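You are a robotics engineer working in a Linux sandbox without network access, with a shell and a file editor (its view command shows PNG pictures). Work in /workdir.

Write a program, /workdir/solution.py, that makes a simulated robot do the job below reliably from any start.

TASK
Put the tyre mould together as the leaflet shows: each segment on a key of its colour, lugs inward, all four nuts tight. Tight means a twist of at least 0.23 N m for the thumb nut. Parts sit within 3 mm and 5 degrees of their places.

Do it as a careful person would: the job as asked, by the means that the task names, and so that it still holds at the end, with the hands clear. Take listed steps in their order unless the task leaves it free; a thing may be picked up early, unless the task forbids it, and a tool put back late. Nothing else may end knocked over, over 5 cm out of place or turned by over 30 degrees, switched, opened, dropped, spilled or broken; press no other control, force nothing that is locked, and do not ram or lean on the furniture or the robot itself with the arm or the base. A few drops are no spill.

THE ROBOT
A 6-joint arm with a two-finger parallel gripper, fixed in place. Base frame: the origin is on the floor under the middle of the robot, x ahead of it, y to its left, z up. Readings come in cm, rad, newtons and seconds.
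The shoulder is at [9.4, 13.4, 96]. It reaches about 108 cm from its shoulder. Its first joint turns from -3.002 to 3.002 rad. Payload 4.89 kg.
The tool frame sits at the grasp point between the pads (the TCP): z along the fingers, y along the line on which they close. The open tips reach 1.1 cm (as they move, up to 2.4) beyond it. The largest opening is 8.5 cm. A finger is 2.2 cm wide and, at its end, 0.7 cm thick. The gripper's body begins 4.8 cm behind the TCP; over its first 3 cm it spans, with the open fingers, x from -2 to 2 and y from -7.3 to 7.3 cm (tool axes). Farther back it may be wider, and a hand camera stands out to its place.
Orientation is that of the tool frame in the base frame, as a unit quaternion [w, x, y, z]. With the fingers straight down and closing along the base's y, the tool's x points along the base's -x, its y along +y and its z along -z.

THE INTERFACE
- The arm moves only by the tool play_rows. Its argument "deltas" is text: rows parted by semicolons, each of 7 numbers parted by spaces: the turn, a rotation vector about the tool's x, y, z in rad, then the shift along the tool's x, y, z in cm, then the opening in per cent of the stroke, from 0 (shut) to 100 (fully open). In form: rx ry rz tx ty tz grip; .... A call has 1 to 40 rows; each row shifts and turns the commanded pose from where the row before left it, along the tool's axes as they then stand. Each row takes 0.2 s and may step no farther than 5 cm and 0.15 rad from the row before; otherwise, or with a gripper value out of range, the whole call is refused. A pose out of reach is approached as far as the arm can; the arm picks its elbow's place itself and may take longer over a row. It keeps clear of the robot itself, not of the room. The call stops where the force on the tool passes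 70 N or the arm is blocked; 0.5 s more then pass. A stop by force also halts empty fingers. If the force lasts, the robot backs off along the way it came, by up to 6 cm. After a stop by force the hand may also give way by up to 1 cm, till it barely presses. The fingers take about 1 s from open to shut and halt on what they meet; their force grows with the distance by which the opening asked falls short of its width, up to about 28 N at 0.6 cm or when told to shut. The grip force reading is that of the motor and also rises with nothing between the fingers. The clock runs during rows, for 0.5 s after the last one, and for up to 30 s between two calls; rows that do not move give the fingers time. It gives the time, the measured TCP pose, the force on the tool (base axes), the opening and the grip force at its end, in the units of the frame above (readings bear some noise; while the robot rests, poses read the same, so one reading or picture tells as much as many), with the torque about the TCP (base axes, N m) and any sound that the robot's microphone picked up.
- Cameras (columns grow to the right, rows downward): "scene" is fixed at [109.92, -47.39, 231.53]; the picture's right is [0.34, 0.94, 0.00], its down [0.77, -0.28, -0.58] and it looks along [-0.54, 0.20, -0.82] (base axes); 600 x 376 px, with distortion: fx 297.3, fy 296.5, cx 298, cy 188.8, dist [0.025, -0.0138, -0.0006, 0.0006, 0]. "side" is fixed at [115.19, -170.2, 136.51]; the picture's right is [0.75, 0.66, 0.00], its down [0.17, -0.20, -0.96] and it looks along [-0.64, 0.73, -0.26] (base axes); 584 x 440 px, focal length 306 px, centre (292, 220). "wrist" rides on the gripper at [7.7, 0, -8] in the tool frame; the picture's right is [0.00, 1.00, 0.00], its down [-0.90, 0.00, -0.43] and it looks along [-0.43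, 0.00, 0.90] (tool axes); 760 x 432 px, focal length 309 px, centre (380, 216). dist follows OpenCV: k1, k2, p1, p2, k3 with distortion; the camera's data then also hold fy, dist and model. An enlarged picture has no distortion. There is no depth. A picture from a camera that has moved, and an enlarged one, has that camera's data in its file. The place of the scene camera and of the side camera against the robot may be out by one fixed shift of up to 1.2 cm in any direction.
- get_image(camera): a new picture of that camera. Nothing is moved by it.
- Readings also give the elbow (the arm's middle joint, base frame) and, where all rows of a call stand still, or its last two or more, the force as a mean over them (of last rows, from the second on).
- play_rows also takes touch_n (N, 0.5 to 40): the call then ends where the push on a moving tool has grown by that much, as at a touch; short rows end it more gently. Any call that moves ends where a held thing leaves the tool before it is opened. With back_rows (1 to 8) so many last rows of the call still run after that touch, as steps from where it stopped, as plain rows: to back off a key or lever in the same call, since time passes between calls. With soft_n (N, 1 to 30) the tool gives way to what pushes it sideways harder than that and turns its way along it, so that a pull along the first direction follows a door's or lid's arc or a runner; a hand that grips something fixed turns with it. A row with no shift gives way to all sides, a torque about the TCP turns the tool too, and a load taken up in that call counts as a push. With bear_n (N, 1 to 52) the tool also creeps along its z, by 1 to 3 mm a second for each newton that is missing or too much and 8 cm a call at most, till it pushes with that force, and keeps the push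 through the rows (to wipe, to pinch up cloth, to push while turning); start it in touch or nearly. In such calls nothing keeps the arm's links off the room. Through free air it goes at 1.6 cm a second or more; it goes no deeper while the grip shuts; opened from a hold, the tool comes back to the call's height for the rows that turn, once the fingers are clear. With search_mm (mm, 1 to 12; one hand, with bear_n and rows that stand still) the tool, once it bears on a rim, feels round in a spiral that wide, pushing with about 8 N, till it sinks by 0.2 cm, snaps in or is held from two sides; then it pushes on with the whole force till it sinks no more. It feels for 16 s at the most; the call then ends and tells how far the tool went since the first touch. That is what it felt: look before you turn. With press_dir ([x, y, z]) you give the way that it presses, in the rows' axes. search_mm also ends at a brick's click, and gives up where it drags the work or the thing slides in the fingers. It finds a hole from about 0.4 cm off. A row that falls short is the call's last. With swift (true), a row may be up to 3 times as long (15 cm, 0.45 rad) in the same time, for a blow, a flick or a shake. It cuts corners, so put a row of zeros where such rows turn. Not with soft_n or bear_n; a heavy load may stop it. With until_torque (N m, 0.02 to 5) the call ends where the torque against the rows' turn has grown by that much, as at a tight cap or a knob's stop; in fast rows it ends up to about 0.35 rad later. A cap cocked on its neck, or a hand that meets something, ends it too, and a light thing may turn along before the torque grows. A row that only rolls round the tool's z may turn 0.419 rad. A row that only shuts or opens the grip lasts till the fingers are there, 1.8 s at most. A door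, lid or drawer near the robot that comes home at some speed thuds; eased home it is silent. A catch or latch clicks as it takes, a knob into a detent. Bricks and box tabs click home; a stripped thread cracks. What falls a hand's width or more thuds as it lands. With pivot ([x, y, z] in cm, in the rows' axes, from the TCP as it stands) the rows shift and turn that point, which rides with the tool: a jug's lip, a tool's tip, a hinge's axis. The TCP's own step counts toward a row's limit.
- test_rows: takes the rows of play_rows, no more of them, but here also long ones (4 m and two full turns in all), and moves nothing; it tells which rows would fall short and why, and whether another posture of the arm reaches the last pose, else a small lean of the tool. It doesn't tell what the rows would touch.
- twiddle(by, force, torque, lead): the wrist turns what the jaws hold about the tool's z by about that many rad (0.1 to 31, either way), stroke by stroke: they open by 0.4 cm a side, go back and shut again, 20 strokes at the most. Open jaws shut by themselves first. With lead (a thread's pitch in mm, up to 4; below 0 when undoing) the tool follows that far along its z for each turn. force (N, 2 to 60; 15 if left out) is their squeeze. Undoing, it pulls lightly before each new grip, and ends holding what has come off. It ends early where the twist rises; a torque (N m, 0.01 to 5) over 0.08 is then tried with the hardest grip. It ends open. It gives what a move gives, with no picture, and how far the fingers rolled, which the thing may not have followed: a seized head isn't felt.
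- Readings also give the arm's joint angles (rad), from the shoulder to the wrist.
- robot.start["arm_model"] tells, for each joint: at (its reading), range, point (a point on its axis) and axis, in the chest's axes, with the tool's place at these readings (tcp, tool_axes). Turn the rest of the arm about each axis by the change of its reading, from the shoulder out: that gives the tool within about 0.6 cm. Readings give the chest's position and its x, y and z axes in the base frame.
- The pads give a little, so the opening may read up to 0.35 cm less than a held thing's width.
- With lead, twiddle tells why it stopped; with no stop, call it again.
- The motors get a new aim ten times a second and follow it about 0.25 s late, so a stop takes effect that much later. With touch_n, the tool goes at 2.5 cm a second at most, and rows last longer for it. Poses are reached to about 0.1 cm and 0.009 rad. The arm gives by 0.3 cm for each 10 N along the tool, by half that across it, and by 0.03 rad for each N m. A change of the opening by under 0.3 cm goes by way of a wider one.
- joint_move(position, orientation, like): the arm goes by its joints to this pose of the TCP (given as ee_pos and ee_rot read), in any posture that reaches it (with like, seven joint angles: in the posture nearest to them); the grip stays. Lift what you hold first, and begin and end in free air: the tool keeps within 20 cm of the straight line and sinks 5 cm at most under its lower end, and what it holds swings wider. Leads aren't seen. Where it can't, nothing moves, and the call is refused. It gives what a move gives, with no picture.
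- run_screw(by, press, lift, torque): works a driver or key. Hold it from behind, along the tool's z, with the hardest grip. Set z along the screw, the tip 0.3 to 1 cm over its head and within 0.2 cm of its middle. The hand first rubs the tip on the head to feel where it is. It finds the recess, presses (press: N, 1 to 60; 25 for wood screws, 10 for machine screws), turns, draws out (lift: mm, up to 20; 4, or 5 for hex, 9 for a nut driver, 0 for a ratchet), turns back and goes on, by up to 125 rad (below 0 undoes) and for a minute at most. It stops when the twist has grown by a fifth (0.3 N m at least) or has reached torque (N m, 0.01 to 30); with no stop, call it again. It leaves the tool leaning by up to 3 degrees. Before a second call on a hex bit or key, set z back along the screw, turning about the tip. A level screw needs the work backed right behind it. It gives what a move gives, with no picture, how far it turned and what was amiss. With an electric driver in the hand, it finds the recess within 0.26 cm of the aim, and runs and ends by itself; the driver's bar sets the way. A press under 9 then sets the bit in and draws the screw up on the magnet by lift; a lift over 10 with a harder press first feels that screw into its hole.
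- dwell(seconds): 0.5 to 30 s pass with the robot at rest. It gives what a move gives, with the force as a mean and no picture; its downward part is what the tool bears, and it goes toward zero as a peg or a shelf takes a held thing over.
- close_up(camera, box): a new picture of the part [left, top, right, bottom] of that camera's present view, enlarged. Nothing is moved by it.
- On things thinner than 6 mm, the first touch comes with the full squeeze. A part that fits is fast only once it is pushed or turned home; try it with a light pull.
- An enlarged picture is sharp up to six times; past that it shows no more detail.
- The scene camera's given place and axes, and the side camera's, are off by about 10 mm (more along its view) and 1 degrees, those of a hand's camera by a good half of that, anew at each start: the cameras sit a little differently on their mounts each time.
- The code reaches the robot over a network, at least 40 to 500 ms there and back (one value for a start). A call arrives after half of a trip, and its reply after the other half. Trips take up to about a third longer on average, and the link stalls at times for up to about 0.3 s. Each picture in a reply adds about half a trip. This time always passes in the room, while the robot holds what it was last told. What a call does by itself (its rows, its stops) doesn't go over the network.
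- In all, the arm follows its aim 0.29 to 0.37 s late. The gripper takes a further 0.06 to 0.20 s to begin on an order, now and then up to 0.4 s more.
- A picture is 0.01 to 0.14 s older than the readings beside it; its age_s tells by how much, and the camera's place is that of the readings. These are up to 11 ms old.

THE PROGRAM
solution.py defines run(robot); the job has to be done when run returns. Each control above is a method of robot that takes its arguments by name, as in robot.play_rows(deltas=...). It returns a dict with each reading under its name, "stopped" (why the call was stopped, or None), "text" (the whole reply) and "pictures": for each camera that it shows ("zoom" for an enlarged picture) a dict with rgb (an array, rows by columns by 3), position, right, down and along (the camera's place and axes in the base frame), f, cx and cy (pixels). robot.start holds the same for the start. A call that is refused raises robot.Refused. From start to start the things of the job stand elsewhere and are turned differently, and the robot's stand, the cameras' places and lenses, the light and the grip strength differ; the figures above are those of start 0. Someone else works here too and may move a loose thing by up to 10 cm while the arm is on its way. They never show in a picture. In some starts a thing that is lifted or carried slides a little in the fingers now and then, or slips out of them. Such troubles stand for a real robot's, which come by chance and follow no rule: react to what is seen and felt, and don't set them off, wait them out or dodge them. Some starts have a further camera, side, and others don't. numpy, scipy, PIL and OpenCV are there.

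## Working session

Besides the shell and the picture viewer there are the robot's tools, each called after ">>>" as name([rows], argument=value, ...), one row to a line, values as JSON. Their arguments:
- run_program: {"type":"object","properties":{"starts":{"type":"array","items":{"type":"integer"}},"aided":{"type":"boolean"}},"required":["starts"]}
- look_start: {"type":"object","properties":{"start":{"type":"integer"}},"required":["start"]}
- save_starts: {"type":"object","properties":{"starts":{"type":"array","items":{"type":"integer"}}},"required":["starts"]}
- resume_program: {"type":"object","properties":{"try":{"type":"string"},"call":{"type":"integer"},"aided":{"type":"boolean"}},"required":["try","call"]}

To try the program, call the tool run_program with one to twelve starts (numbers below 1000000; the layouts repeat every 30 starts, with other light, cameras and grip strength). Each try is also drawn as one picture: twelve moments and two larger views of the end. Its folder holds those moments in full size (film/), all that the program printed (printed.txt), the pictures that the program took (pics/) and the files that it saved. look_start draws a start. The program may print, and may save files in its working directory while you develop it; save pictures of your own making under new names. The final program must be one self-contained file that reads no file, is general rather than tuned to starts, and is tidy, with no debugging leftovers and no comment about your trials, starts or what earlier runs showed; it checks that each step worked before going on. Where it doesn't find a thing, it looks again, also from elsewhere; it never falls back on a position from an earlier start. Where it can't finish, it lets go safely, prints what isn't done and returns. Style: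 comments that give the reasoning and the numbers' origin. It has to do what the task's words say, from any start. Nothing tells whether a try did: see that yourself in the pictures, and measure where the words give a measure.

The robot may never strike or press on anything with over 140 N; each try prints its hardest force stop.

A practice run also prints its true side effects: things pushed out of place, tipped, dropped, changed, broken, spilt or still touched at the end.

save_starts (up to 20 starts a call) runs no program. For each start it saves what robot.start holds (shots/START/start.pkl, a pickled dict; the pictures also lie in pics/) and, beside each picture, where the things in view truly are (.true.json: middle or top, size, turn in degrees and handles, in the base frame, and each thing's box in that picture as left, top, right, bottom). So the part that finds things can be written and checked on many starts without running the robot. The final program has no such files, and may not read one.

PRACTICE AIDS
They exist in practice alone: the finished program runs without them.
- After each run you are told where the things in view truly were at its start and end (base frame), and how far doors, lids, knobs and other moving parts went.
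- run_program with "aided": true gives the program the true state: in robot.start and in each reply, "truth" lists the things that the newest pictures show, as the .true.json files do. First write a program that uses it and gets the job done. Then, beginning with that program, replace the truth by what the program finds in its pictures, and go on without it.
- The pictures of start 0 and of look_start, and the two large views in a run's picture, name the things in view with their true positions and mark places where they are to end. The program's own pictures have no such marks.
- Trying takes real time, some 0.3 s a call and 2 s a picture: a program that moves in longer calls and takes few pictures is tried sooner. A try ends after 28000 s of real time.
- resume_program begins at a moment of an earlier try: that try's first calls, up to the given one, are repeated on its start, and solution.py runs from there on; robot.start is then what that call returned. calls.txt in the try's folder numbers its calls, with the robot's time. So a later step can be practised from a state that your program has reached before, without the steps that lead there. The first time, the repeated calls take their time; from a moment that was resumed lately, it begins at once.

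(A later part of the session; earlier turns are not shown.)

```bash
cd /workdir; sed -n 451,830p solution.py
```

```text
def finger_size(up, gap):
    """Half the width, and the thickness, of a finger with its links, so far up from its tip."""
    # It is 0.8 cm thick at its tip and 1.35 cm behind that; its knuckle stands out by 3.1 cm.
    return np.interp(up, (3.5, 4.5), (1.1, 2.0)), np.interp(up, (0.5, 0.7, 5.0, 9.0), (0.8, 1.35, 3.2, 7.3 - gap / 2))


def finger_clearance(points, gap):
    """Rough distance of points (tool frame) from the fingers and their links; below 0 is inside."""
    x, out = np.abs(points[..., 0]), np.abs(points[..., 1]) - gap / 2
    up = fingertip(gap) - points[..., 2]
    half_width, thick = finger_size(up, gap)
    inner = np.interp(up, (4.5, 4.8 + fingertip(gap)), (0.0, -gap / 2 - 1))
    return np.max([x - half_width, out - thick, inner - out, -up], 0)


def chroma(rgb):
    """Log ratios red/green and green/blue, and log brightness: light and colour cast only shift these."""
    logs = np.log(rgb + 10)
    return np.stack([logs[..., 0] - logs[..., 1], logs[..., 1] - logs[..., 2], logs.mean(-1)], -1)


class View:
    """A picture from the hand camera."""
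    OFFSETS = np.arange(-7, 8, dtype=np.float32)

    def __init__(self, picture, gap, mount, grey):
        self.source = picture, gap, mount, grey  # a twentieth of the memory that the view comes to need
        self.rgb = np.asarray(picture["rgb"], np.float32)
        self.focal, self.centre = picture["f"], np.array([picture["cx"], picture["cy"]])
        axes = np.stack([picture["right"], picture["down"], picture["along"]], 1)
        self.stated = pose(picture["position"], Rotation.from_matrix(axes).as_matrix())
        self.tool = self.stated @ inv(CAMERA)
        self.gap, self.grey, self.levels = gap, grey, {}
        # Depth of the things already known. It takes the points behind it; with no margin, all in its outline.
        self.known, self.margin = np.full((HEIGHT, WIDTH), 1e3, np.float32), -0.8
        self.set_mount(mount)

    def set_mount(self, mount):
        self.camera = self.stated @ mount
        self.eye, self.to_camera = self.camera[:3, 3], inv(self.camera)

    @cached_property
    def gripper(self):
        """Depth of the gripper on a coarse grid, to tell which points it hides."""
        v, u = np.mgrid[4:HEIGHT:8, 4:WIDTH:8]
        rays = np.dstack([(np.dstack([u, v]) - self.centre) / self.focal, np.ones(u.shape)])
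        depths = np.arange(3.0, 17.0, 0.35)
        hit = finger_clearance(apply(inv(self.tool) @ self.camera, rays[:, :, None] * depths[:, None]), self.gap) < 0.1
        return ndimage.minimum_filter(np.where(hit.any(2), depths[hit.argmax(2)], np.inf), 3)

    def project(self, points):
        local = apply(self.to_camera, points)
        depth = np.maximum(local[..., 2], 1e-3)
        return local[..., :2] * (self.focal / depth)[..., None] + self.centre, depth

    def shows(self, uv, depth):
        u, v = uv[..., 0], uv[..., 1]
        framed = (u > 3) & (u < WIDTH - 3) & (v > 3) & (v < HEIGHT - 3)
        return framed & (depth < self.gripper[(v * framed).astype(int) // 8, (u * framed).astype(int) // 8])

    def pixels(self, points):
        """Rows and columns of points, whether the picture shows them, and whether a known thing has taken them."""
        uv, depth = self.project(points)
        seen = self.shows(uv, depth)
        v, u = (uv[..., 1] * seen).astype(int), (uv[..., 0] * seen).astype(int)
        return v, u, seen, self.known[v, u] < depth + self.margin

    def claim(self, things):
        """Marks things in the picture, so that their edges and colours speak for nothing else."""
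        for thing in things:
            uv, depth = self.project(thing.cloud)
            layer = np.full_like(self.known, 1e3)
            for k in np.argsort(-depth):
                if depth[k] > 3 and np.abs(uv[k] - (WIDTH / 2, HEIGHT / 2)).max() < WIDTH:
                    cv2.circle(layer, uv[k].astype(int), int(thing.solid.spacing * self.focal / depth[k]) + 1, depth[k], -1)
            self.known = np.minimum(self.known, layer)
        return self

    def colours_at(self, points):
        v, u, seen, taken = self.pixels(points)
        return np.where(taken, TAKEN, self.colours[v, u]), seen

    @cached_property
    def colours(self):
        """Each pixel's colour class. The limits lie between the materials' values against the bed's grey."""
        a, b, light = np.moveaxis(chroma(cv2.GaussianBlur(self.rgb, (0, 0), 0.7)) - self.grey, -1, 0)
        return np.select([(a > 0.33) & (b < 0.22), (b < -0.38) & (light > -0.55), (b > 0.2) & (b - 1.5 * a > 0.2),
                          (b > 0.44) & (a > 0.22) | (light < -0.55) & (b > 0.1), light < -0.6,
                          (a > 0.11) & (b > 0.21), (a < -0.14) & (b < -0.13) & (light < 0.2)],
                         [RED, BLUE, BRASS, COPPER, BLACK, WOOD, BOARD], GREY).astype(np.uint8)

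    @cached_property
    def field(self):
        """For each of 8 directions, how near each pixel is to an edge across that direction (0 to 1)."""
        gx, gy = self.gradients(int(self.focal > 1.2 * FOCAL))
        xx, xy, yy = (gx * gx).sum(2), (gx * gy).sum(2), (gy * gy).sum(2)
        layers = []
        for c, s, _ in heading(np.arange(8) * np.pi / 8).astype(np.float32):
            power = c * c * xx + 2 * c * s * xy + s * s * yy
            strength = power / (3 + power) * (power / (xx + yy + 1e-6)) ** 6
            layers.append(cv2.resize(cv2.GaussianBlur(cv2.dilate(strength, np.ones((3, 3))), (0, 0), 1.0), (WIDTH, HEIGHT)))
        return np.array(layers, np.float16)

    def gradients(self, level):
        """Colour gradients of the picture shrunk by 2 ** level, in units of what counts as an edge."""
        if level not in self.levels:
            small = cv2.resize(self.rgb, None, fx=0.5 ** level, fy=0.5 ** level, interpolation=cv2.INTER_AREA)
            small = cv2.GaussianBlur(small, (0, 0), 0.8)
            gx, gy = (cv2.Sobel(small, cv2.CV_32F, k, 1 - k, scale=1 / 8) for k in (1, 0))
            size = np.sqrt((gx ** 2 + gy ** 2).sum(2))
            # An edge must stand out from the grain, and by 2.5 % from the brightness around it.
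            floor = np.maximum(2.5 * np.median(size), 0.025 * cv2.blur(norm(small), (5, 5)))[..., None] + 0.3
            self.levels[level] = gx / floor, gy / floor
        return self.levels[level]

    def match(self, points, ways, reach):
        """Looks across each model edge for picture edges within about 'reach' cm.

        Returns the points in sight, how each would move across its edge in the picture (per cm
        of motion), how far it should move (cm), and how strong the evidence for that is."""
        uv, depth = self.project(points)
        along = self.project(points + 0.01 * ways)[0] - uv
        _, _, seen, taken = self.pixels(points)
        seen &= ~taken & (norm(along) > 0.003 * self.focal / depth)
        if seen.sum() < 3:
            return None
        points, uv, depth, across = points[seen], uv[seen], depth[seen], unit(along[seen])[:, ::-1] * [1, -1]
        scale = self.focal / np.median(depth)
        level = int(np.clip(np.log2(reach * scale / 1.3), 0, 3))
        sigma = np.clip(reach * scale / 2 ** level, 0.9, 3.5)
        at = (uv / 2 ** level - 0.5)[:, None] + across[:, None] * self.OFFSETS[:, None]
        gx, gy = (cv2.remap(g, at.astype(np.float32), None, cv2.INTER_LINEAR) for g in self.gradients(level))
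        nx, ny = across[:, :1, None], across[:, 1:, None]
        power, total = ((gx * nx + gy * ny) ** 2).sum(2), (gx ** 2 + gy ** 2).sum(2) + 1e-6
        size = np.sqrt(power)
        left, middle, right = size[:, :-2], size[:, 1:-1], size[:, 2:]
        peak = (middle > left) & (middle >= right)
        offsets = self.OFFSETS[1:-1] + peak * (right - left) / np.maximum(2 * (2 * middle - left - right), 1e-6)
        strength = (power / (1 + power) * (power / total) ** 6)[:, 1:-1]
        votes = peak * strength * np.exp(-0.5 * (offsets / sigma) ** 2)
        pixel = 2 ** level * depth / self.focal
        error = (votes * offsets).sum(1) / (votes.sum(1) + 1e-9) * pixel
        motion = np.column_stack([across, -(across * (uv - self.centre)).sum(1) / self.focal]) @ self.camera[:3, :3].T
        return points, motion, error, votes.max(1), sigma * pixel


# Rounds of a fit: from a seed within about 0.4 cm, and from a pose known to about 0.15 cm.
WIDE_FIT = (0.4, 0.3, 0.25, 0.2, 0.15, 0.1, 0.07, 0.05, 0.04, 0.03, 0.03)
CLOSE_FIT = WIDE_FIT[4:]


def matches(views, solid, T, reach):
    for view in views:
        points, ways, _ = solid.outline(apply(inv(T), view.eye))
        found = view.match(apply(T, points), ways @ T[:3, :3].T, reach)
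        if found:
            yield view, *found


def fit(views, solid, T, reaches, slack=(1.0, 1.0, 1.0, 0.3, 0.3, 0.3), axes=np.eye(3), prior=None):
    """Draws a pose onto the pictures' edges, looking less far at each round.

    'slack' is how far (cm and rad, along and about the axes) it may stray from the prior.
    Returns the pose and the share of the model's edges that were found."""
    prior = T if prior is None else prior
    frame = np.kron(np.eye(2), axes)
    stiffness = frame @ np.diag(np.array(slack, float) ** -2) @ frame.T
    score = 0.0
    for reach in reaches:
        H = stiffness.copy()
        g = stiffness @ np.append(prior[:3, 3] - T[:3, 3], rotvec(prior[:3, :3] @ T[:3, :3].T))
        found = []
        for _, points, motion, error, votes, sigma in matches(views, solid, T, reach):
            J = np.hstack([motion, np.cross(points - T[:3, 3], motion)])
            # Neighbouring points err together, so each counts as a third of a measurement.
            weighted = J.T * (votes / sigma ** 2 / 3)
            H, g = H + weighted @ J, g + weighted @ error
            found.append(votes)
        if not found:
            return T, 0.0
        step = np.linalg.solve(H, g)
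        T = pose(T[:3, 3] + step[:3], rot(step[3:]) @ T[:3, :3])
        score = np.concatenate(found).sum() / (sum(map(len, found)) + 10)
    return T, score


def measure(views, solid, T, tight, loose, axes=np.eye(3)):
    """Fits a pose near to what is expected, unless a freer fit shows clearly more of the part's edges."""
    best, score = fit(views, solid, T, WIDE_FIT, tight, axes)
    starts = [T] + [shifted(T, side * slack * axis) for slack, axis in zip(loose, axes.T) for side in (-1, 1) if score < 0.4]
    free, free_score = max((fit(views, solid, start, WIDE_FIT, loose, axes) for start in starts), key=lambda pair: pair[1])
    return (free, free_score) if free_score > score + 0.04 else (best, score)


# ----------------------------------------------------------------------------------------
# Finding parts
# ----------------------------------------------------------------------------------------
# How well a pixel's class (columns, GREY to TAKEN) suits a part's colour (rows, GREY to BLACK).
SUITS = np.array([[1.0, 0.3, 0.3, 0.3, 0.0, 0.5, 0.0, 0.0, 0.0],
                  [0.0, 1.0, 0.0, 0.2, 0.0, 0.0, 0.0, 0.0, 0.0],
                  [0.0, 0.0, 1.0, 0.0, 0.0, 0.2, 0.0, 0.3, 0.0],
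                  [0.2, 0.8, 0.0, 1.0, 0.8, 0.8, 0.3, 0.0, 0.0],
                  [0.0, 0.0, 0.0, 0.4, 1.0, 0.2, 0.0, 0.0, 0.0],
                  [0.3, 0.0, 0.0, 0.3, 0.0, 1.0, 0.0, 0.0, 0.0]])
CELL = 0.3

# The ways each part can lie: its own direction that points up, and the headings to try.
ANY_HEADING, ONE_HEADING = np.arange(30) * np.pi / 15, [0.0]
SEGMENT_RESTS = [(Z, ANY_HEADING), (X, ANY_HEADING), (-X, ANY_HEADING)]
RESTS = {RING: [(Z, ONE_HEADING)],
         UPPER: [(Z, np.arange(24) * np.pi / 48)],
         LOWER: [(Z, ONE_HEADING)],
         CORE: [(Z, ONE_HEADING), (X, ANY_HEADING[:15])],
         COARSE: SEGMENT_RESTS,
         FINE: SEGMENT_RESTS,
         BUSH: [(Z, ONE_HEADING), (X, ANY_HEADING[:15]), (unit(X + 0.7 * Z), ANY_HEADING), (unit(X + 3 * Z), ANY_HEADING[::2])],
         NUT: [(Z, ONE_HEADING), (-Z, ONE_HEADING), (X, ANY_HEADING[::2]), (unit(X + 0.62 * Z), ANY_HEADING[::2]),
               (unit(X + 3 * Z), ANY_HEADING[::4])]}


def any_rests(solid):
    """Ways of lying about 25 degrees apart, for a part that leans on something."""
    ups = [np.sin(slope) * heading(np.array(angle)) + np.cos(slope) * Z for slope in np.radians(np.arange(0, 181, 22.5))
           for angle in np.linspace(0, 2 * np.pi, 1 if solid.round else int(12 * np.sin(slope)) + 1, endpoint=False)]
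    return [(up, ANY_HEADING[::2]) for up in ups if up[2] > (0.6 if solid.radius > 6 else -2)]


def resting_on(up):
    """A turn that makes a part's direction 'up' point upward."""
    return rot(swing(up, Z)) if up[2] > -0.999 else rot(np.pi * X)


class Thing:
    def __init__(self, solid, T, score=1.0):
        self.solid, self.T, self.score = solid, T, score

    @property
    def position(self):
        return self.T[:3, 3]

    @property
    def cloud(self):
        return apply(self.T, self.solid.cloud)

    def resembles(self, other):
        axes = (self.T[:3, :3] * other.T[:3, :3]).sum(0)[2 if self.solid.round else 0:]
        return self.solid is other.solid and norm(self.position - other.position) < 1.5 and axes.min() > 0.85

    def overlaps(self, other):
        return any(a.solid.holds(apply(inv(a.T) @ b.T, b.solid.bulk)).mean() > 0.12
                   for a, b in ((self, other), (other, self)))


def evidence(views, solid, R, positions, edges=True, may_hide=False):
    """For a part turned by R, at each position: the share of its edges, and of its colours, that the views show.

    What known things hide of it counts against it, unless it is meant to sit among them."""
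    centre, sums = positions.mean(0), np.zeros((3, 2, len(positions)))
    for view in views:
        points, ways, skin = solid.outline((view.eye - centre) @ R, 4)
        # Bare metal mirrors the bench in its sides, so only its upper faces tell its colour.
        label = np.isin(solid.colours[skin], (RED, BLUE))
        plain = ~label & ((solid.colours[skin] != GREY) | (solid.skin_normals[skin] @ R[2] > 0.6))
        for k, chosen in ((1, skin[plain]), (2, skin[label])):
            chosen = chosen[::len(chosen) // 20 + 1]
            found, seen = view.colours_at(positions[:, None] + solid.skin[chosen] @ R.T)
            seen &= (found != TAKEN) | (not may_hide)
            sums[k] += (SUITS[solid.colours[chosen], found] * seen).sum(1), seen.sum(1)
        if edges:
            every = len(points) // 60 + 1
            points, ways = points[::every] @ R.T, ways[::every] @ R.T
            along = view.project(centre + points + 0.01 * ways)[0] - view.project(centre + points)[0]
            layer = np.round(azimuth(along) * 8 / np.pi + 4).astype(int) % 8
            v, u, seen, taken = view.pixels(positions[:, None] + points)
            sums[0] += (view.field[layer, v, u] * (seen & ~taken)).sum(1), seen.sum(1)
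    label = (sums[2, 0] + 4) / (sums[2, 1] + 5)
    return sums[0, 0] / (sums[0, 1] + 20), sums[1, 0] / (sums[1, 1] + 1) * (0.4 + 0.6 * label)


def judge(views, solid, T, reach=0.08, may_hide=False):
    """How well a pose is borne out: the share of edges found (0 to about 0.8), less for wrong colours."""
    votes = np.concatenate([np.zeros(20)] + [found[4] for found in matches(views, solid, T, reach)])
    return votes.mean() * evidence(views, solid, T[:3, :3], T[None, :3, 3], False, may_hide)[1][0]


def best_views(views, point, count=4):
    """The views that see a point from nearest overhead."""
    seeing = [view for view in views if view.pixels(point + 1.5 * np.array([X, -X, Y, -Y]))[2].sum() >= 2]
    return sorted(seeing, key=lambda view: -unit(view.eye - point)[2])[:count]


def colour_counts(views, points):
    """For each point, how many views see it in each colour class."""
    counts = np.zeros((*points.shape[:-1], TAKEN + 1), np.float32)
    for view in views:
        found, seen = view.colours_at(points)
        counts += (found[..., None] == np.arange(TAKEN + 1)) & seen[..., None]
    return counts


def grown(mask, radius):
    return ndimage.distance_transform_edt(~mask) <= radius / CELL if mask.any() else mask


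def opened(mask, radius):
    """What is left of a mask of cells where a disc of that radius fits into it."""
    return grown(ndimage.distance_transform_edt(mask) > radius / CELL, radius)


def likely_cells(views, solid, R, cells, allowed):
    """Cells round which a part's upper side would have its colour in most views."""
    level = np.median(solid.skin[solid.skin_normals @ R[2] > 0.6] @ R[2])
    radius = {RING: 9.6, UPPER: 7.0, LOWER: 5.0, CORE: 1.0}.get(solid, 0.6)
    counts, needed = np.zeros((*allowed.shape, TAKEN + 1), np.float32), grown(allowed, radius + CELL)
    counts[needed] = colour_counts(views, cells[needed] + level * Z)
    size = int(radius / CELL + 0.5)
    circle = cv2.circle(np.zeros((2 * size + 1,) * 2, np.float32), (size, size), size, 1)
    suits, seen = (cv2.filter2D(counts @ weights.astype(np.float32), -1, circle / circle.sum())
                   for weights in (SUITS[np.bincount(solid.colours).argmax()], np.ones(TAKEN + 1)))
    return allowed & (suits > 0.55 * seen) & (seen > 0.8)


def find_seeds(views, solid, rests, cells, allowed, relief):
    """Rough poses, best first, of a part that rests on the relief over an allowed cell."""
    seeds, floor = [], relief.under(cells, 1)
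    for up, headings in rests:
        rest = resting_on(up)
        likely = likely_cells(views, solid, rest, floor + (0.2 - (solid.cloud @ up).min()) * Z, allowed)
        patches, _ = ndimage.label(likely)
        rows, columns = np.nonzero(likely)
        tiles = patches[likely] * 10000 + rows // 40 * 100 + columns // 40
        for tile in np.unique(tiles):
            spots = cells[likely][tiles == tile]
            near = best_views(views, spots.mean(0) + 2 * Z)
            for angle in headings if near and len(spots) > 2 else ():
                R = rot(angle * Z) @ rest
                positions = relief.resting(solid.cloud[::len(solid.cloud) // 80] @ R.T, spots)
                positions = np.vstack([positions + lift * Z for lift in (-0.45, 0, 0.45)])
                scores = np.prod(evidence(near, solid, R, positions), 0)
                for _ in range(3):
                    best = scores.argmax()
                    seeds.append((scores[best], pose(positions[best], R)))
                    scores[norm(positions - positions[best]) < max(2, solid.radius)] = 0
    return [T for score, T in sorted(seeds, key=lambda seed: -seed[0]) if score > 0.12]


def follow_up(views, solid, seeds, per_place):
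    """Fits the best seeds; several at each place, since one may have the part the wrong way round."""
    found, tried = [], []
    for T in seeds:
        rivals = [other for other in tried if norm(other.position - T[:3, 3]) < 0.7 * solid.radius]
        if len(rivals) >= per_place or any(Thing(solid, T).resembles(other) for other in rivals):
            continue
        tried.append(Thing(solid, T))
        near = best_views(views, T[:3, 3])
        scale = 1.5 if solid.radius > 3 else 1
        T, _ = fit(near, solid, T, scale * np.array([0.3, 0.3, 0.25, 0.2, 0.2, 0.15, 0.15, 0.1, 0.1, 0.07, 0.05, 0.05]))
        found.append(Thing(solid, T, judge(near, solid, T)))
        if len(found) >= 5 * per_place:
            break
    return found


def choose(candidates, wanted, least):
    """The best candidates that do not stand in each other's place, at most as many of a kind as are wanted."""
    chosen = []
    for thing in sorted(candidates, key=lambda thing: -thing.score):
        if (thing.score > least and sum(other.solid is thing.solid for other in chosen) < wanted[thing.solid]
                and not any(thing.overlaps(other) for other in chosen)):
            chosen.append(thing)
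    return chosen


# ----------------------------------------------------------------------------------------
# Choosing grasps
# ----------------------------------------------------------------------------------------
@lru_cache(None)
def hand_points(width, opening):
    """Points (tool frame) round all that the hand sweeps while it shuts from 'opening' to 'width'."""
    def box(xs, ys, z):
```

```bash
cd /workdir; sed -n 831,1310p solution.py
```

```text
        return np.array([(x, side * y, z) for x in xs for y in ys for side in (-1, 1)])

    points = []
    for up in np.append(np.arange(0, 2.2, 0.35), np.arange(2.6, 9.5, 0.6)):
        half_width, outer = finger_size(up, opening)
        inner = width / 2 + 0.15 if up < 6 else 0
        ys = np.linspace(inner, opening / 2 + outer, 7)
        points.append(box(np.linspace(-half_width, half_width, 7 if up == 0 else 3), ys, fingertip(width) - up))
    circle = heading(np.linspace(0, 2 * np.pi, 30))
    points += [4.6 * circle - back * Z for back in np.arange(8, 24, 1.5)]
    # The camera, with 1 cm to spare because its real place differs from the stated one.
    points += [CAMERA[:3, 3] + 2.6 * (np.cos(a) * circle + np.sin(a) * Z) for a in np.linspace(-1.2, 1.5, 7)]
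    return np.vstack(points)


class Grasp:
    """A hold on a part: the pads close along 'across' on a point, with the tips 'depth' past it."""

    def __init__(self, point, along, across, width, depth, cost=0.0, final=True):
        R = np.stack([np.cross(across, along), across, along], 1)
        self.tool = pose(point + (depth - fingertip(width)) * along, R)
        self.width, self.cost, self.final = width, cost, final


def grasps_from_above(radius, angles, height, width, leans=(0, -0.15, 0.15, -0.3, 0.3)):
    """Holds with the tips down to 'height' and the pads closing along a radius of the part's axis."""
    return [Grasp(radius * heading(angle) + (height + 1.1 * abs(np.tan(lean))) * Z,
                  rot(lean * heading(angle)) @ -Z, side * heading(angle), width, 0, 6 * abs(lean) + 3 * abs(angle))
            for angle in np.array(angles, float) for lean in leans for side in (-1, 1)]


def slanted_grasps(point, width, exact, slants=(25, 35, 45, 55, 65, 80, 90, 100), depths=(-0.1, 0.25, 0.7)):
    """Holds that slant between a part's axis and its side, to take it lying and set it down upright.

    Those from the side or beyond only serve to get it out of a corner."""
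    return [Grasp(np.array(point, float), rot(way * np.radians(slant) * Y) @ -Z, side * Y, width, depth, 3 - depth,
                  exact and slant < 70)
            for slant in slants for way in (-1, 1) for side in (-1, 1) for depth in depths]


def segment_grasps():
    holds = []
    for height, cost in ((2.1, 0), (2.5, 1.5), (2.9, 5)):
        for grasp in grasps_from_above(7.35, (0, -0.1, 0.1, -0.17, 0.17), height, 2.9):
            grasp.tool, grasp.cost = shifted(grasp.tool, -FINE.middle), grasp.cost + cost
            holds.append(grasp)
    # A lying segment has one curved face on the bench; it is held by its outer corners.
    return holds + slanted_grasps((0.6, 0, 0), 6.7, False)


GRASPS = {LOWER: grasps_from_above(0, [0], -0.1, 4.8),
          UPPER: grasps_from_above(0, np.arange(12) * np.pi / 12, -0.45, 4.0),
          CORE: grasps_from_above(0, [0], -0.5, 5.4) + slanted_grasps((0, 0, 0), 5.4, False),
          RING: grasps_from_above(9.44, [0], -0.9, 1.2, [0]),
          COARSE: segment_grasps(),
          FINE: segment_grasps(),
          BUSH: grasps_from_above(0, [0], 0.5, 1.8) + slanted_grasps((0, 0, 0.8), 1.8, True),
          NUT: grasps_from_above(0, [0], -0.2, 2.8, [0]) + slanted_grasps((0, 0, 0.4), 2.8, True)
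          # Upside down, the corner of a leaning fingertip goes down beside the head, to 0.2 cm over the bench.
          + slanted_grasps((0, 0, -0.45), 2.8, False, (115, 125, 135, 145), [0.65])
          + slanted_grasps((0, 0, 0.4), 2.8, False, [180], [0.25])}


def equivalents(solid, T, count=24):
    """The poses that a part's symmetry makes the same as T."""
    if not solid.round:
        return [T]
    flips = [np.eye(3), rot(np.pi * X)] if solid in (BUSH, CORE) else [np.eye(3)]
    # Counting turns from the horizontal makes sure that a lying part gets a level grip.
    level = azimuth(T[2, :2]) if np.sin(tilt(T)) > 0.05 else 0.0
    return [T @ pose(R=rot((level + angle) * Z) @ flip) for angle in np.arange(count) * 2 * np.pi / count for flip in flips]


class Relief:
    """Heights of everything on the bench, seen from above: the hand comes down on it from there."""
    STEP, SIZE = 0.15, 1000
    # What it costs to come within 0, 0.15, 0.45, 0.9 and 1.8 cm of something.
    MARGINS = ((0, 40), (1, 8), (3, 3), (6, 1), (12, 0.3))

    def __init__(self, centre, heights):
        self.corner, self.heights = centre[:2] - self.STEP * self.SIZE / 2, heights
        self.centre = centre

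    def cells(self, points):
        index = np.clip(((points[..., :2] - self.corner) / self.STEP + 0.5).astype(int), 0, self.SIZE - 1)
        return index[..., 1], index[..., 0]

    def with_things(self, things):
        heights = self.heights.copy()
        for thing in things:
            points = apply(thing.T, thing.solid.shell)
            np.maximum.at(heights, self.cells(points), points[:, 2].astype(np.float32))
        return Relief(self.centre, cv2.morphologyEx(heights, cv2.MORPH_CLOSE, np.ones((3, 3))))

    @cached_property
    def widened(self):
        return [cv2.dilate(self.heights, cv2.getStructuringElement(cv2.MORPH_ELLIPSE, (2 * margin + 1,) * 2))
                for margin, _ in self.MARGINS]

    def under(self, points, margin=0):
        """The points put on the relief; 'margin' picks one of the MARGINS."""
        return points * (1, 1, 0) + self.widened[margin][self.cells(points)][..., None] * Z

    def resting(self, cloud, spots):
        """Where a cloud's origin comes to rest when it is let down over each spot."""
        return spots * (1, 1, 0) + (self.heights[self.cells(spots[:, None] + cloud)] - cloud[:, 2]).max(1)[:, None] * Z

    def crowding(self, points):
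        """A cost that grows as points come near anything; over 40 they run into it."""
        cells = self.cells(points)
        depths = [(heights[cells] - points[:, 2]).max() + 0.1 for heights in self.widened]
        return sum(cost * np.clip(depth / 0.3, 0, 1) for depth, (_, cost) in zip(depths, self.MARGINS)) + 5 * max(depths[0], 0)


# ----------------------------------------------------------------------------------------
# Looking at the bench
# ----------------------------------------------------------------------------------------
KEYS = 7.67 * heading(np.arange(8) * np.pi / 4) + 0.3 * Z
BED_THICKNESS, BOARD_THICKNESS = 1.8, 0.8
COUNTS = {RING: 1, UPPER: 1, LOWER: 1, CORE: 1, COARSE: 4, FINE: 4, BUSH: 4, NUT: 4}
GROUPS = ((RING,), (UPPER,), (LOWER,), (CORE,), (COARSE, FINE), (BUSH,), (NUT,))
SURE = 0.38  # in close pictures parts score 0.45 to 0.7, chance likenesses under 0.3
SAFE_INSIDE = 11  # a part that falls from carrying height bounces less far than this
FLAT = (1.0, 1.0, 0.03, 0.001, 0.001, 0.1)


def find_keys(view, pixels_per_cm):
    """The bed's pose and its keys' pixels, from the octagon of red and blue spots; None if it isn't there."""
    small = cv2.GaussianBlur(view.rgb, (0, 0), 0.7)
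    around = cv2.medianBlur(small.clip(0, 255).astype(np.uint8), int(2 * pixels_per_cm) * 2 + 1)
    a, b, _ = np.moveaxis(chroma(small) - chroma(around.astype(np.float32)), -1, 0)
    spots, slopes = [], []
    for mask in (a > 0.35, (a < -0.12) & (b < -0.25)):
        _, _, sizes, centres = cv2.connectedComponentsWithStats(mask.astype(np.uint8))
        area = sizes[:, cv2.CC_STAT_AREA] / pixels_per_cm ** 2
        spots.append(centres[(area > 0.4) & (area < 6)] + 0.5)
        rays = np.column_stack([(spots[-1] - view.centre) / view.focal, np.ones(len(spots[-1]))]) @ view.camera[:3, :3].T
        slopes.append(rays / -rays[:, 2:])
    best = None
    # Any two red spots may be opposite keys; how far apart they look gives the bed's depth.
    for p, q in combinations(slopes[0], 2) if len(slopes[1]) else ():
        depth = 2 * KEYS[0, 0] / norm(p - q)
        bed = pose(view.eye + depth * (p + q) / 2 - 0.3 * Z, rot(azimuth(p - q) * Z))
        misses = [norm(view.eye + depth * slopes[k % 2] - key) for k, key in enumerate(apply(bed, KEYS))]
        count = sum(miss.min() < 0.9 for miss in misses)
        if count >= 7 and 0.6 < view.focal / depth / pixels_per_cm < 1.7 and (best is None or count > best[0]):
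            best = count, bed, [spots[k % 2][miss.argmin()] for k, miss in enumerate(misses) if miss.min() < 0.9]
    return best and best[1:]


class Eyes:
    """Takes pictures with the hand camera, and keeps what is known of the bench."""

    def __init__(self, robot, arm):
        self.robot, self.arm = robot, arm
        self.mount, self.grey = np.eye(4), np.zeros(3)
        self.bed = self.frame = self.cells = None
        self.bare = self.ground = None  # the bench with its boards, and with the clutter too
        self.allowed = self.free = self.floor = None  # where a part may lie, where one may be put, and the drop in front
        self.loose, self.fitted = [], []
        self.ghosts = []  # parts that were not there when the hand came for them
        self.doubts, self.looks, self.unseen = [], [], None  # of the search under way
        self.surveys = self.rounds = self.fruitless = 0

    @property
    def bench(self):
        return self.bed.position[2] - BED_THICKNESS

    @property
    def mould(self):
        return [self.bed] + [Thing(solid, self.bed.T @ place) for solid, place in self.fitted]

    def relief(self, without=None):
        return self.ground.with_things([thing for thing in self.mould + self.loose if thing is not without])

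    def look(self, point=None, radius=None):
        """A picture from where the hand is, enlarged to a radius about a point if those are given."""
        if point is None:
            picture = self.robot.get_image(camera="wrist")["pictures"]["wrist"]
        else:
            x, y, depth = apply(inv(self.arm.pose @ CAMERA @ self.mount), point)
            size = np.array([WIDTH, HEIGHT]) / 2
            half = size * np.clip(radius * FOCAL / depth / size[1], 1 / 6, 1)
            centre = np.clip(size + FOCAL * np.array([x, y]) / depth, half, 2 * size - half)
            box = [int(value) for value in (*(centre - half), *(centre + half))]
            picture = self.robot.close_up(camera="wrist", box=box)["pictures"]["zoom"]
        return View(picture, self.arm.reading["finger_gap"], self.mount, self.grey)

    def go_and_face(self, point, yaw, pitch, distance):
        """Aims the camera at a point, which comes to lie just above the fingers in the picture.

        Where the arm can't take that view, it turns outward and leans: out for a far point, back for a near one."""
        outward = azimuth(point - self.arm.base)
        lean = 0.7 if norm((point - self.arm.base)[:2]) > 55 else -0.9
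        for share in np.linspace(0, 1, 21):
            R = hand(yaw + share * wrap(outward - yaw), pitch + share * (lean - pitch))
            T = pose(point - R @ (CAMERA[:3, 3] + distance * rot(0.1 * Y) @ CAMERA[:3, 2]), R)
            for route in self.arm.routes(T) if self.arm.reaches(T) and self.keeps_in_front(T) else ():
                goals = [raised(waypoint, T[2, 3]) for waypoint in (self.arm.aim, *route, T)]
                if self.arm.can_follow(goals):
                    stopped = self.arm.move(*goals, step=12, turn=0.4, swift=True)
                    if stopped:
                        raise Trouble(stopped)
                    return True
        return False

    def keeps_in_front(self, tool):
        """The back of the bench has the leaflet on it and a shelf 60 cm over it; the wrist stays out of there."""
        if self.frame is None:
            return True
        tip, wrist = apply(inv(self.frame) @ tool, [0 * Z, -WRIST_TO_TCP * Z])
        return tip[0] < 22 and wrist[0] < (22 if wrist[2] > 40 else 30)

    def find_bed(self):
        """Looks down on the room round the robot, from ever wider angles, until the keys show."""
        start = self.arm.pose[:3, 3] - self.arm.base
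        for turn in (0.4, -0.4, 1.2, -1.2, 0.8, 0.0, 2.0, -2.0):
            angle = azimuth(start) + turn
            self.arm.move(pose(self.arm.base + 50 * heading(angle) + start[2] * Z, hand(angle, -0.3)))
            view = self.look()
            for pixels_per_cm in (7, 4):
                found = find_keys(view, pixels_per_cm)
                if found:
                    return found[0]
        raise Trouble("the bed was not found")

    def calibrate(self, bed):
        """Sees the bed from four sides, and solves for the camera's true mount and the bed's pose together."""
        views, sightings = [], []
        for yaw, pitch, distance in ((-1.7, 0, 26), (0, -0.35, 28), (0.9, 0.35, 28), (1.9, 0, 26)):
            self.go_and_face(bed[:3, 3], azimuth(bed[:3, 3] - self.arm.base) + yaw, pitch, distance)
            view = self.look(bed[:3, 3], 13.5)
            views.append(view)
            found = find_keys(view, view.focal / distance)
            if found:
                seen = pose(found[0][:3, 3], rot(wrap(azimuth(found[0][:3, 0]) - azimuth(bed[:3, 0]), np.pi / 2) * Z) @ bed[:3, :3])
                keys = view.project(apply(seen, KEYS))[0]
                sightings += [(view, KEYS[norm(keys - spot).argmin()], spot) for spot in found[1]]
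        if len(sightings) < 21:
            raise Trouble("the keys were not seen from enough sides")

        def adjust(step):
            mount = self.mount @ pose(step[4:7], rot(step[7:]))
            for view in views:
                view.set_mount(mount)
            return mount, pose(bed[:3, 3] + step[:3], rot(step[3] * Z) @ bed[:3, :3])

        def misses(step):
            moved = adjust(step)[1]
            return np.concatenate([view.project(apply(moved, key))[0] - spot for view, key, spot in sightings])

        self.mount, bed = adjust(least_squares(misses, np.zeros(10), loss="soft_l1").x)
        for reach in CLOSE_FIT + (0.02, 0.02):
            H, g = np.eye(10), np.zeros(10)
            for view, points, motion, error, votes, sigma in matches(views, BED, bed, reach):
                local = motion @ view.camera[:3, :3]
                J = np.column_stack([motion, np.cross(points - bed[:3, 3], motion)[:, 2],
                                     -local, -np.cross(apply(view.to_camera, points), local)])
                H, g = H + J.T * (votes / sigma ** 2) @ J, g + J.T * (votes / sigma ** 2) @ error
            self.mount, bed = adjust(np.linalg.solve(H, g))
        if fit(views, BED, bed, [0.03], FLAT)[1] < 0.35:
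            raise Trouble("the camera could not be calibrated")
        plain = apply(bed, 4 * heading(np.arange(40.0)))
        self.grey = np.median(np.vstack([chroma(view.rgb[view.pixels(plain)[:2]]) for view in views[1:2]]), 0)
        self.bed = Thing(BED, bed)
        # The bed stands square to the bench, whose front is the side that faces the robot.
        toward = azimuth(bed[:3, 3] - self.arm.base)
        self.frame = pose(bed[:3, 3] - BED_THICKNESS * Z, rot((toward + wrap(azimuth(bed[:3, 0]) - toward, np.pi / 2)) * Z))
        across, along = np.mgrid[-36:39:CELL, -69:72:CELL]
        self.cells = apply(self.frame, np.dstack([across, along, 0 * along]))

    def survey(self):
        """Pictures of the whole bench from two rows of places 36 cm above it, a little elsewhere each time."""
        views, offset = [], (0, 5, -5)[self.surveys % 3]
        self.surveys += 1
        for across, along in ((-13, 14), (-13, 41), (12, 41), (12, 14), (12, -13), (12, -40), (-13, -40), (-13, -13)):
            point = apply(self.frame, (across + offset / 2, along + offset, 0))
            self.go_and_face(point, azimuth(self.frame[:3, 0]), -0.25, 36)
            views.append(self.look())
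        return views

    def look_round(self, point):
        """Enlarged pictures of a spot from three sides, a little different ones each time."""
        self.rounds += 1
        outward = azimuth(point - self.arm.base) + 0.3 * np.sin(self.rounds)
        sides = ((-1.3, -0.05), (0.0, -0.4), (1.3, 0.05))[::(-1) ** self.rounds]
        return [self.look(point, 13) for yaw, pitch in sides if self.go_and_face(point, outward + yaw, pitch, 30)]

    def follow_bed(self, views):
        """The bed stands loose, so a part that caught on it may have dragged it: a pose that fits clearly better is taken."""
        starts = [shifted(self.bed.T, shift) @ pose(R=rot(turn * Z)) for shift in (0 * Z, *2 * heading(QUARTERS)) for turn in (-0.08, 0.08)]
        T, score = max((fit(views, BED, start, (1.2, 0.9, 0.6) + WIDE_FIT, FLAT) for start in starts), key=lambda pair: pair[1])
        if score > 1.3 * fit(views, BED, self.bed.T, WIDE_FIT[-1:], FLAT)[1] + 0.03:
            self.bed.T = shifted(T, (self.bed.position - T[:3, 3]) * Z)

    def missing(self, solid):
        return COUNTS[solid] - sum(thing.solid is solid for thing in self.mould + self.loose)

    def within(self, point, radius):
        return norm((self.cells - point)[..., :2]) < radius

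    def strike_off(self, views, things):
        """Forgets the parts that the pictures no longer show in their places."""
        for thing in things:
            near = best_views(views, thing.position)
            if len(near) > 1 and judge(near, thing.solid, thing.T, 0.12) < 0.15:
                self.loose.remove(thing)

    def take_stock(self, views, allowed, least, groups=GROUPS, thorough=0):
        """Adds the missing parts that the pictures show, the big ones first.

        Thorough, it also looks for them on top of what is known (1), and leaning in any way (2)."""
        for view in views:
            view.margin = -0.8 if thorough else 500
            view.claim(self.mould + self.loose)
        for kinds in groups:
            wanted, found = {solid: self.missing(solid) for solid in kinds}, []
            for solid in [solid for solid in kinds if wanted[solid] > 0]:
                rests = any_rests(solid) if thorough > 1 else RESTS[solid]
                seeds = find_seeds(views, solid, rests, self.cells, allowed, self.relief() if thorough else self.bare)
                found += follow_up(views, solid, seeds, 20 if thorough > 1 else 6)
            found = [thing for thing in found if (allowed & self.within(thing.position, 0.6)).any()
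                     and not any(map(thing.overlaps, self.mould + self.loose))]
            for thing in found:
                thing.score -= 0.1 * sum(map(thing.resembles, self.ghosts))
            chosen = choose(found, wanted, least)
            self.loose += chosen
            for view in views:
                view.claim(chosen)
            self.doubts += choose([thing for thing in found if not any(map(thing.overlaps, chosen))], wanted, 0.27)

    def unexplained(self, views):
        """Cells over which most views see neither bench nor board nor a known part."""
        for view in views:
            view.margin = 500
            view.claim(self.mould + self.loose)
        blobs, inside = np.zeros(self.allowed.shape, bool), ~grown(~self.allowed, 1.8)
        for height in (0.3, 1.8, 4.2):
            counts = colour_counts(views, self.ground.under(self.cells) + height * Z)
            blobs |= opened(inside & (counts[..., :WOOD].sum(2) > 0.7 * counts.sum(2)), 0.5)
        return blobs

    def complete(self):
        return all(self.missing(solid) <= 0 for solid in COUNTS)

    def examine(self, spot, suspect=0):
        """Looks closely round a spot, and brings the list of loose parts up to date there.

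        What stays unexplained is kept for a second go, and so is everything within 'suspect' of the spot."""
        views, region = self.look_round(spot * (1, 1, 0) + (self.bench + 2) * Z), self.allowed & self.within(spot, 12)
        self.unseen &= ~self.within(spot, 10)
        self.strike_off(views, [thing for thing in self.loose if norm((thing.position - spot)[:2]) < 10])
        self.take_stock(views, region, SURE)
        if not self.complete():
            odd = grown(self.unexplained(views), 2.5) | self.within(spot, suspect)
            self.looks.append(([view.source for view in views], region, region & odd))

    def scour(self, interest):
        """Examines the cells of interest until nothing is missing, those near the bed first."""
        interest = interest * np.exp(-(norm(self.cells - self.bed.position) / 45) ** 2)
        while not self.complete() and (interest * self.unseen).any():
            best = ndimage.gaussian_filter(interest * self.unseen, 4 / CELL).argmax()
            self.examine(self.cells.reshape(-1, 3)[best])
            interest = interest * ~self.covered()

    def rummage(self):
        """Goes through the close pictures again, for parts that lie on others or lean in some odd way."""
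        for thorough in (1, 2):
            for sources, *regions in self.looks:
                if not self.complete() and regions[thorough - 1].any():
                    self.take_stock([View(*source) for source in sources], regions[thorough - 1], SURE, thorough=thorough)
        self.looks = []

    def search(self, point=None, needed=None, views=None):
        """Looks for the missing parts: near a point, then wherever something unknown shows, then everywhere."""
        self.doubts, self.looks, self.unseen = [], [], self.allowed.copy()
        if point is not None:
            self.examine(point, 12)
            self.rummage()
        if self.complete():
            return
        if views is None:
            views = self.survey()
            self.strike_off(views, list(self.loose))
        self.take_stock(views, self.allowed, 0.35, GROUPS[:3])
        # Each blob counts the same, however large, or glare on the bench would outweigh a nut.
        patches, _ = ndimage.label(self.unexplained(views))
        self.scour((patches > 0) / np.bincount(patches.ravel())[patches])
        self.take_stock(views, self.allowed, 0.55)
        hints = [thing for thing in self.doubts if self.missing(thing.solid)] + [self.bed]
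        self.scour(np.any([self.within(thing.position, 1) for thing in hints], 0))
        self.rummage()
        if needed is not None and not self.has(needed):
            # The best of the doubtful is worth a try, off the bed, since the hand looks again before it grips.
            doubts = [thing for thing in self.doubts if not self.over_bed(thing)
                      and not any(map(thing.overlaps, self.mould + self.loose))]
            self.loose += choose(doubts, {solid: solid is needed for solid in COUNTS}, 0.3)
        if needed is not None and not self.has(needed):
            self.examine(self.bed.position, 12)
            self.scour(self.allowed)
            self.rummage()
            self.fruitless += not self.has(needed)

    def has(self, solid):
        return any(thing.solid is solid for thing in self.loose)

    def over_bed(self, thing):
        """True if some of a thing is more than 0.7 cm inside the edge of the bed, which is 22 cm square."""
        return (np.abs(apply(inv(self.bed.T), thing.cloud) - 10 * Z).max(1) < 10.3).any()

    def covered(self):
        """Cells under, or close beside, the known parts."""
        return self.relief().under(self.cells, 4)[..., 2] > self.ground.under(self.cells, 4)[..., 2] + 0.3

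    def free_spots(self, thing, count=4):
        """Spots of bare bench near a thing and near the robot, with room for it and for the open hand."""
        relief = self.relief(without=thing)
        flat = relief.heights[relief.cells(self.cells)] < self.bench + 0.1
        room = CELL * ndimage.distance_transform_edt(flat)
        room *= self.free & self.within(self.arm.base, 85) & ~self.within(thing.position, 5)
        spots = self.cells[room >= min(max(thing.solid.radius + 2, 6), room.max())]
        chosen = []
        while len(spots) and len(chosen) < count:
            chosen.append(spots[(norm(spots - thing.position) + norm(spots - self.arm.base)).argmin()])
            spots = spots[norm(spots - chosen[-1]) > 10]
        return chosen

    def map_bench(self, views):
        """Maps the bench and what else is on it: two boards, the leaflet, rags."""
        counts = colour_counts(views, self.cells + 0.4 * Z)
        wood, board = (counts[..., colour] > 0.5 * counts.sum(2) for colour in (WOOD, BOARD))
        corners = cv2.convexHull(cv2.findNonZero(opened(wood, 1.5).astype(np.uint8)))
        on_bench = cv2.fillConvexPoly(np.zeros(wood.shape, np.uint8), corners, 1) > 0
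        heights = np.zeros(wood.shape, np.float32)
        # Parts hide some of each board, so it is taken as the rectangle round its blue.
        board = opened(board, 0.6)
        patches, count = ndimage.label(grown(board, 2.5))
        for patch in (board & (patches == k + 1) for k in range(count)):
            if patch.sum() * CELL ** 2 > 150:
                corners = cv2.boxPoints(cv2.minAreaRect(cv2.findNonZero(patch.astype(np.uint8))))
                cv2.fillConvexPoly(heights, np.round(corners).astype(int), BOARD_THICKNESS)
        self.bare = self.ground = self.as_relief(heights)
        self.take_stock(views, on_bench, 0.3, GROUPS[:3])
        # Whatever else is wide and hides the bench is clutter; the leaflet's drawings must not pass for parts.
        counts = colour_counts(views, self.cells + 0.4 * Z)
        hidden = counts[..., WOOD:].sum(2) <= 0.2 * counts.sum(2)
        behind = (self.cells - self.bed.position) @ self.frame[:3, 0] > 0
        floor = ~on_bench & ~behind
        core = ~opened(~opened(hidden & ~floor, 5), 8)
        wide = grown(core, 4) & (heights == 0)
        # A square of 7.5 cm fits into the leaflet's corners, but not into a part that lies against its foot.
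        clutter = wide & (core | ndimage.binary_opening(wide & ~opened(~hidden, 1.2), np.ones((25, 25))))
        # Such a part still makes the outline bulge. The foot is straight, so up to 1.5 cm before its line is cut off.
        depth, columns = np.cumsum(clutter & behind, 0), np.arange(clutter.shape[1])
        front, middle = (depth == 0).sum(0), self.within(self.bed.position, 15).any(0)
        slope, offset = stats.siegelslopes(front[middle], columns[middle])
        clutter &= ~behind | (depth > np.clip(offset + slope * columns - front, 0, 1.5 / CELL))
        # Clutter is taken to rise like the leaflet: at 60 degrees, to 26 cm.
        ramp = np.minimum(np.sqrt(3) * CELL * ndimage.distance_transform_edt(clutter), 26)
        self.ground = self.as_relief(np.maximum(heights, ramp * (on_bench | behind & on_bench.any(0))))
        self.allowed = grown(on_bench, 0.6) & ~grown(clutter, 0.6) & self.within(self.arm.base, 103)
        self.allowed[:, [0, -1]] = False
        self.free, self.floor = ~grown(~on_bench | wide, 5) & ~grown(floor, 9), self.cells[floor]

    def from_edge(self, point):
        """How far a point is from the bench's front edge, up to SAFE_INSIDE."""
        return norm((self.floor - point)[:, :2]).min(initial=SAFE_INSIDE)

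    def as_relief(self, heights):
        """Carries heights over the bench from the cells' grid to a relief's."""
        relief = Relief(self.bed.position, None)
        y, x = np.mgrid[:Relief.SIZE, :Relief.SIZE] * Relief.STEP + relief.corner[::-1, None, None]
        local = (np.dstack([x, y, 0 * x]) - self.cells[0, 0]) @ self.frame[:3, 1::-1]
        heights = cv2.remap(heights.astype(np.float32), (local / CELL).astype(np.float32), None, cv2.INTER_NEAREST)
        relief.heights = heights + np.float32(self.bench)
        return relief


# ----------------------------------------------------------------------------------------
# Handling parts
```

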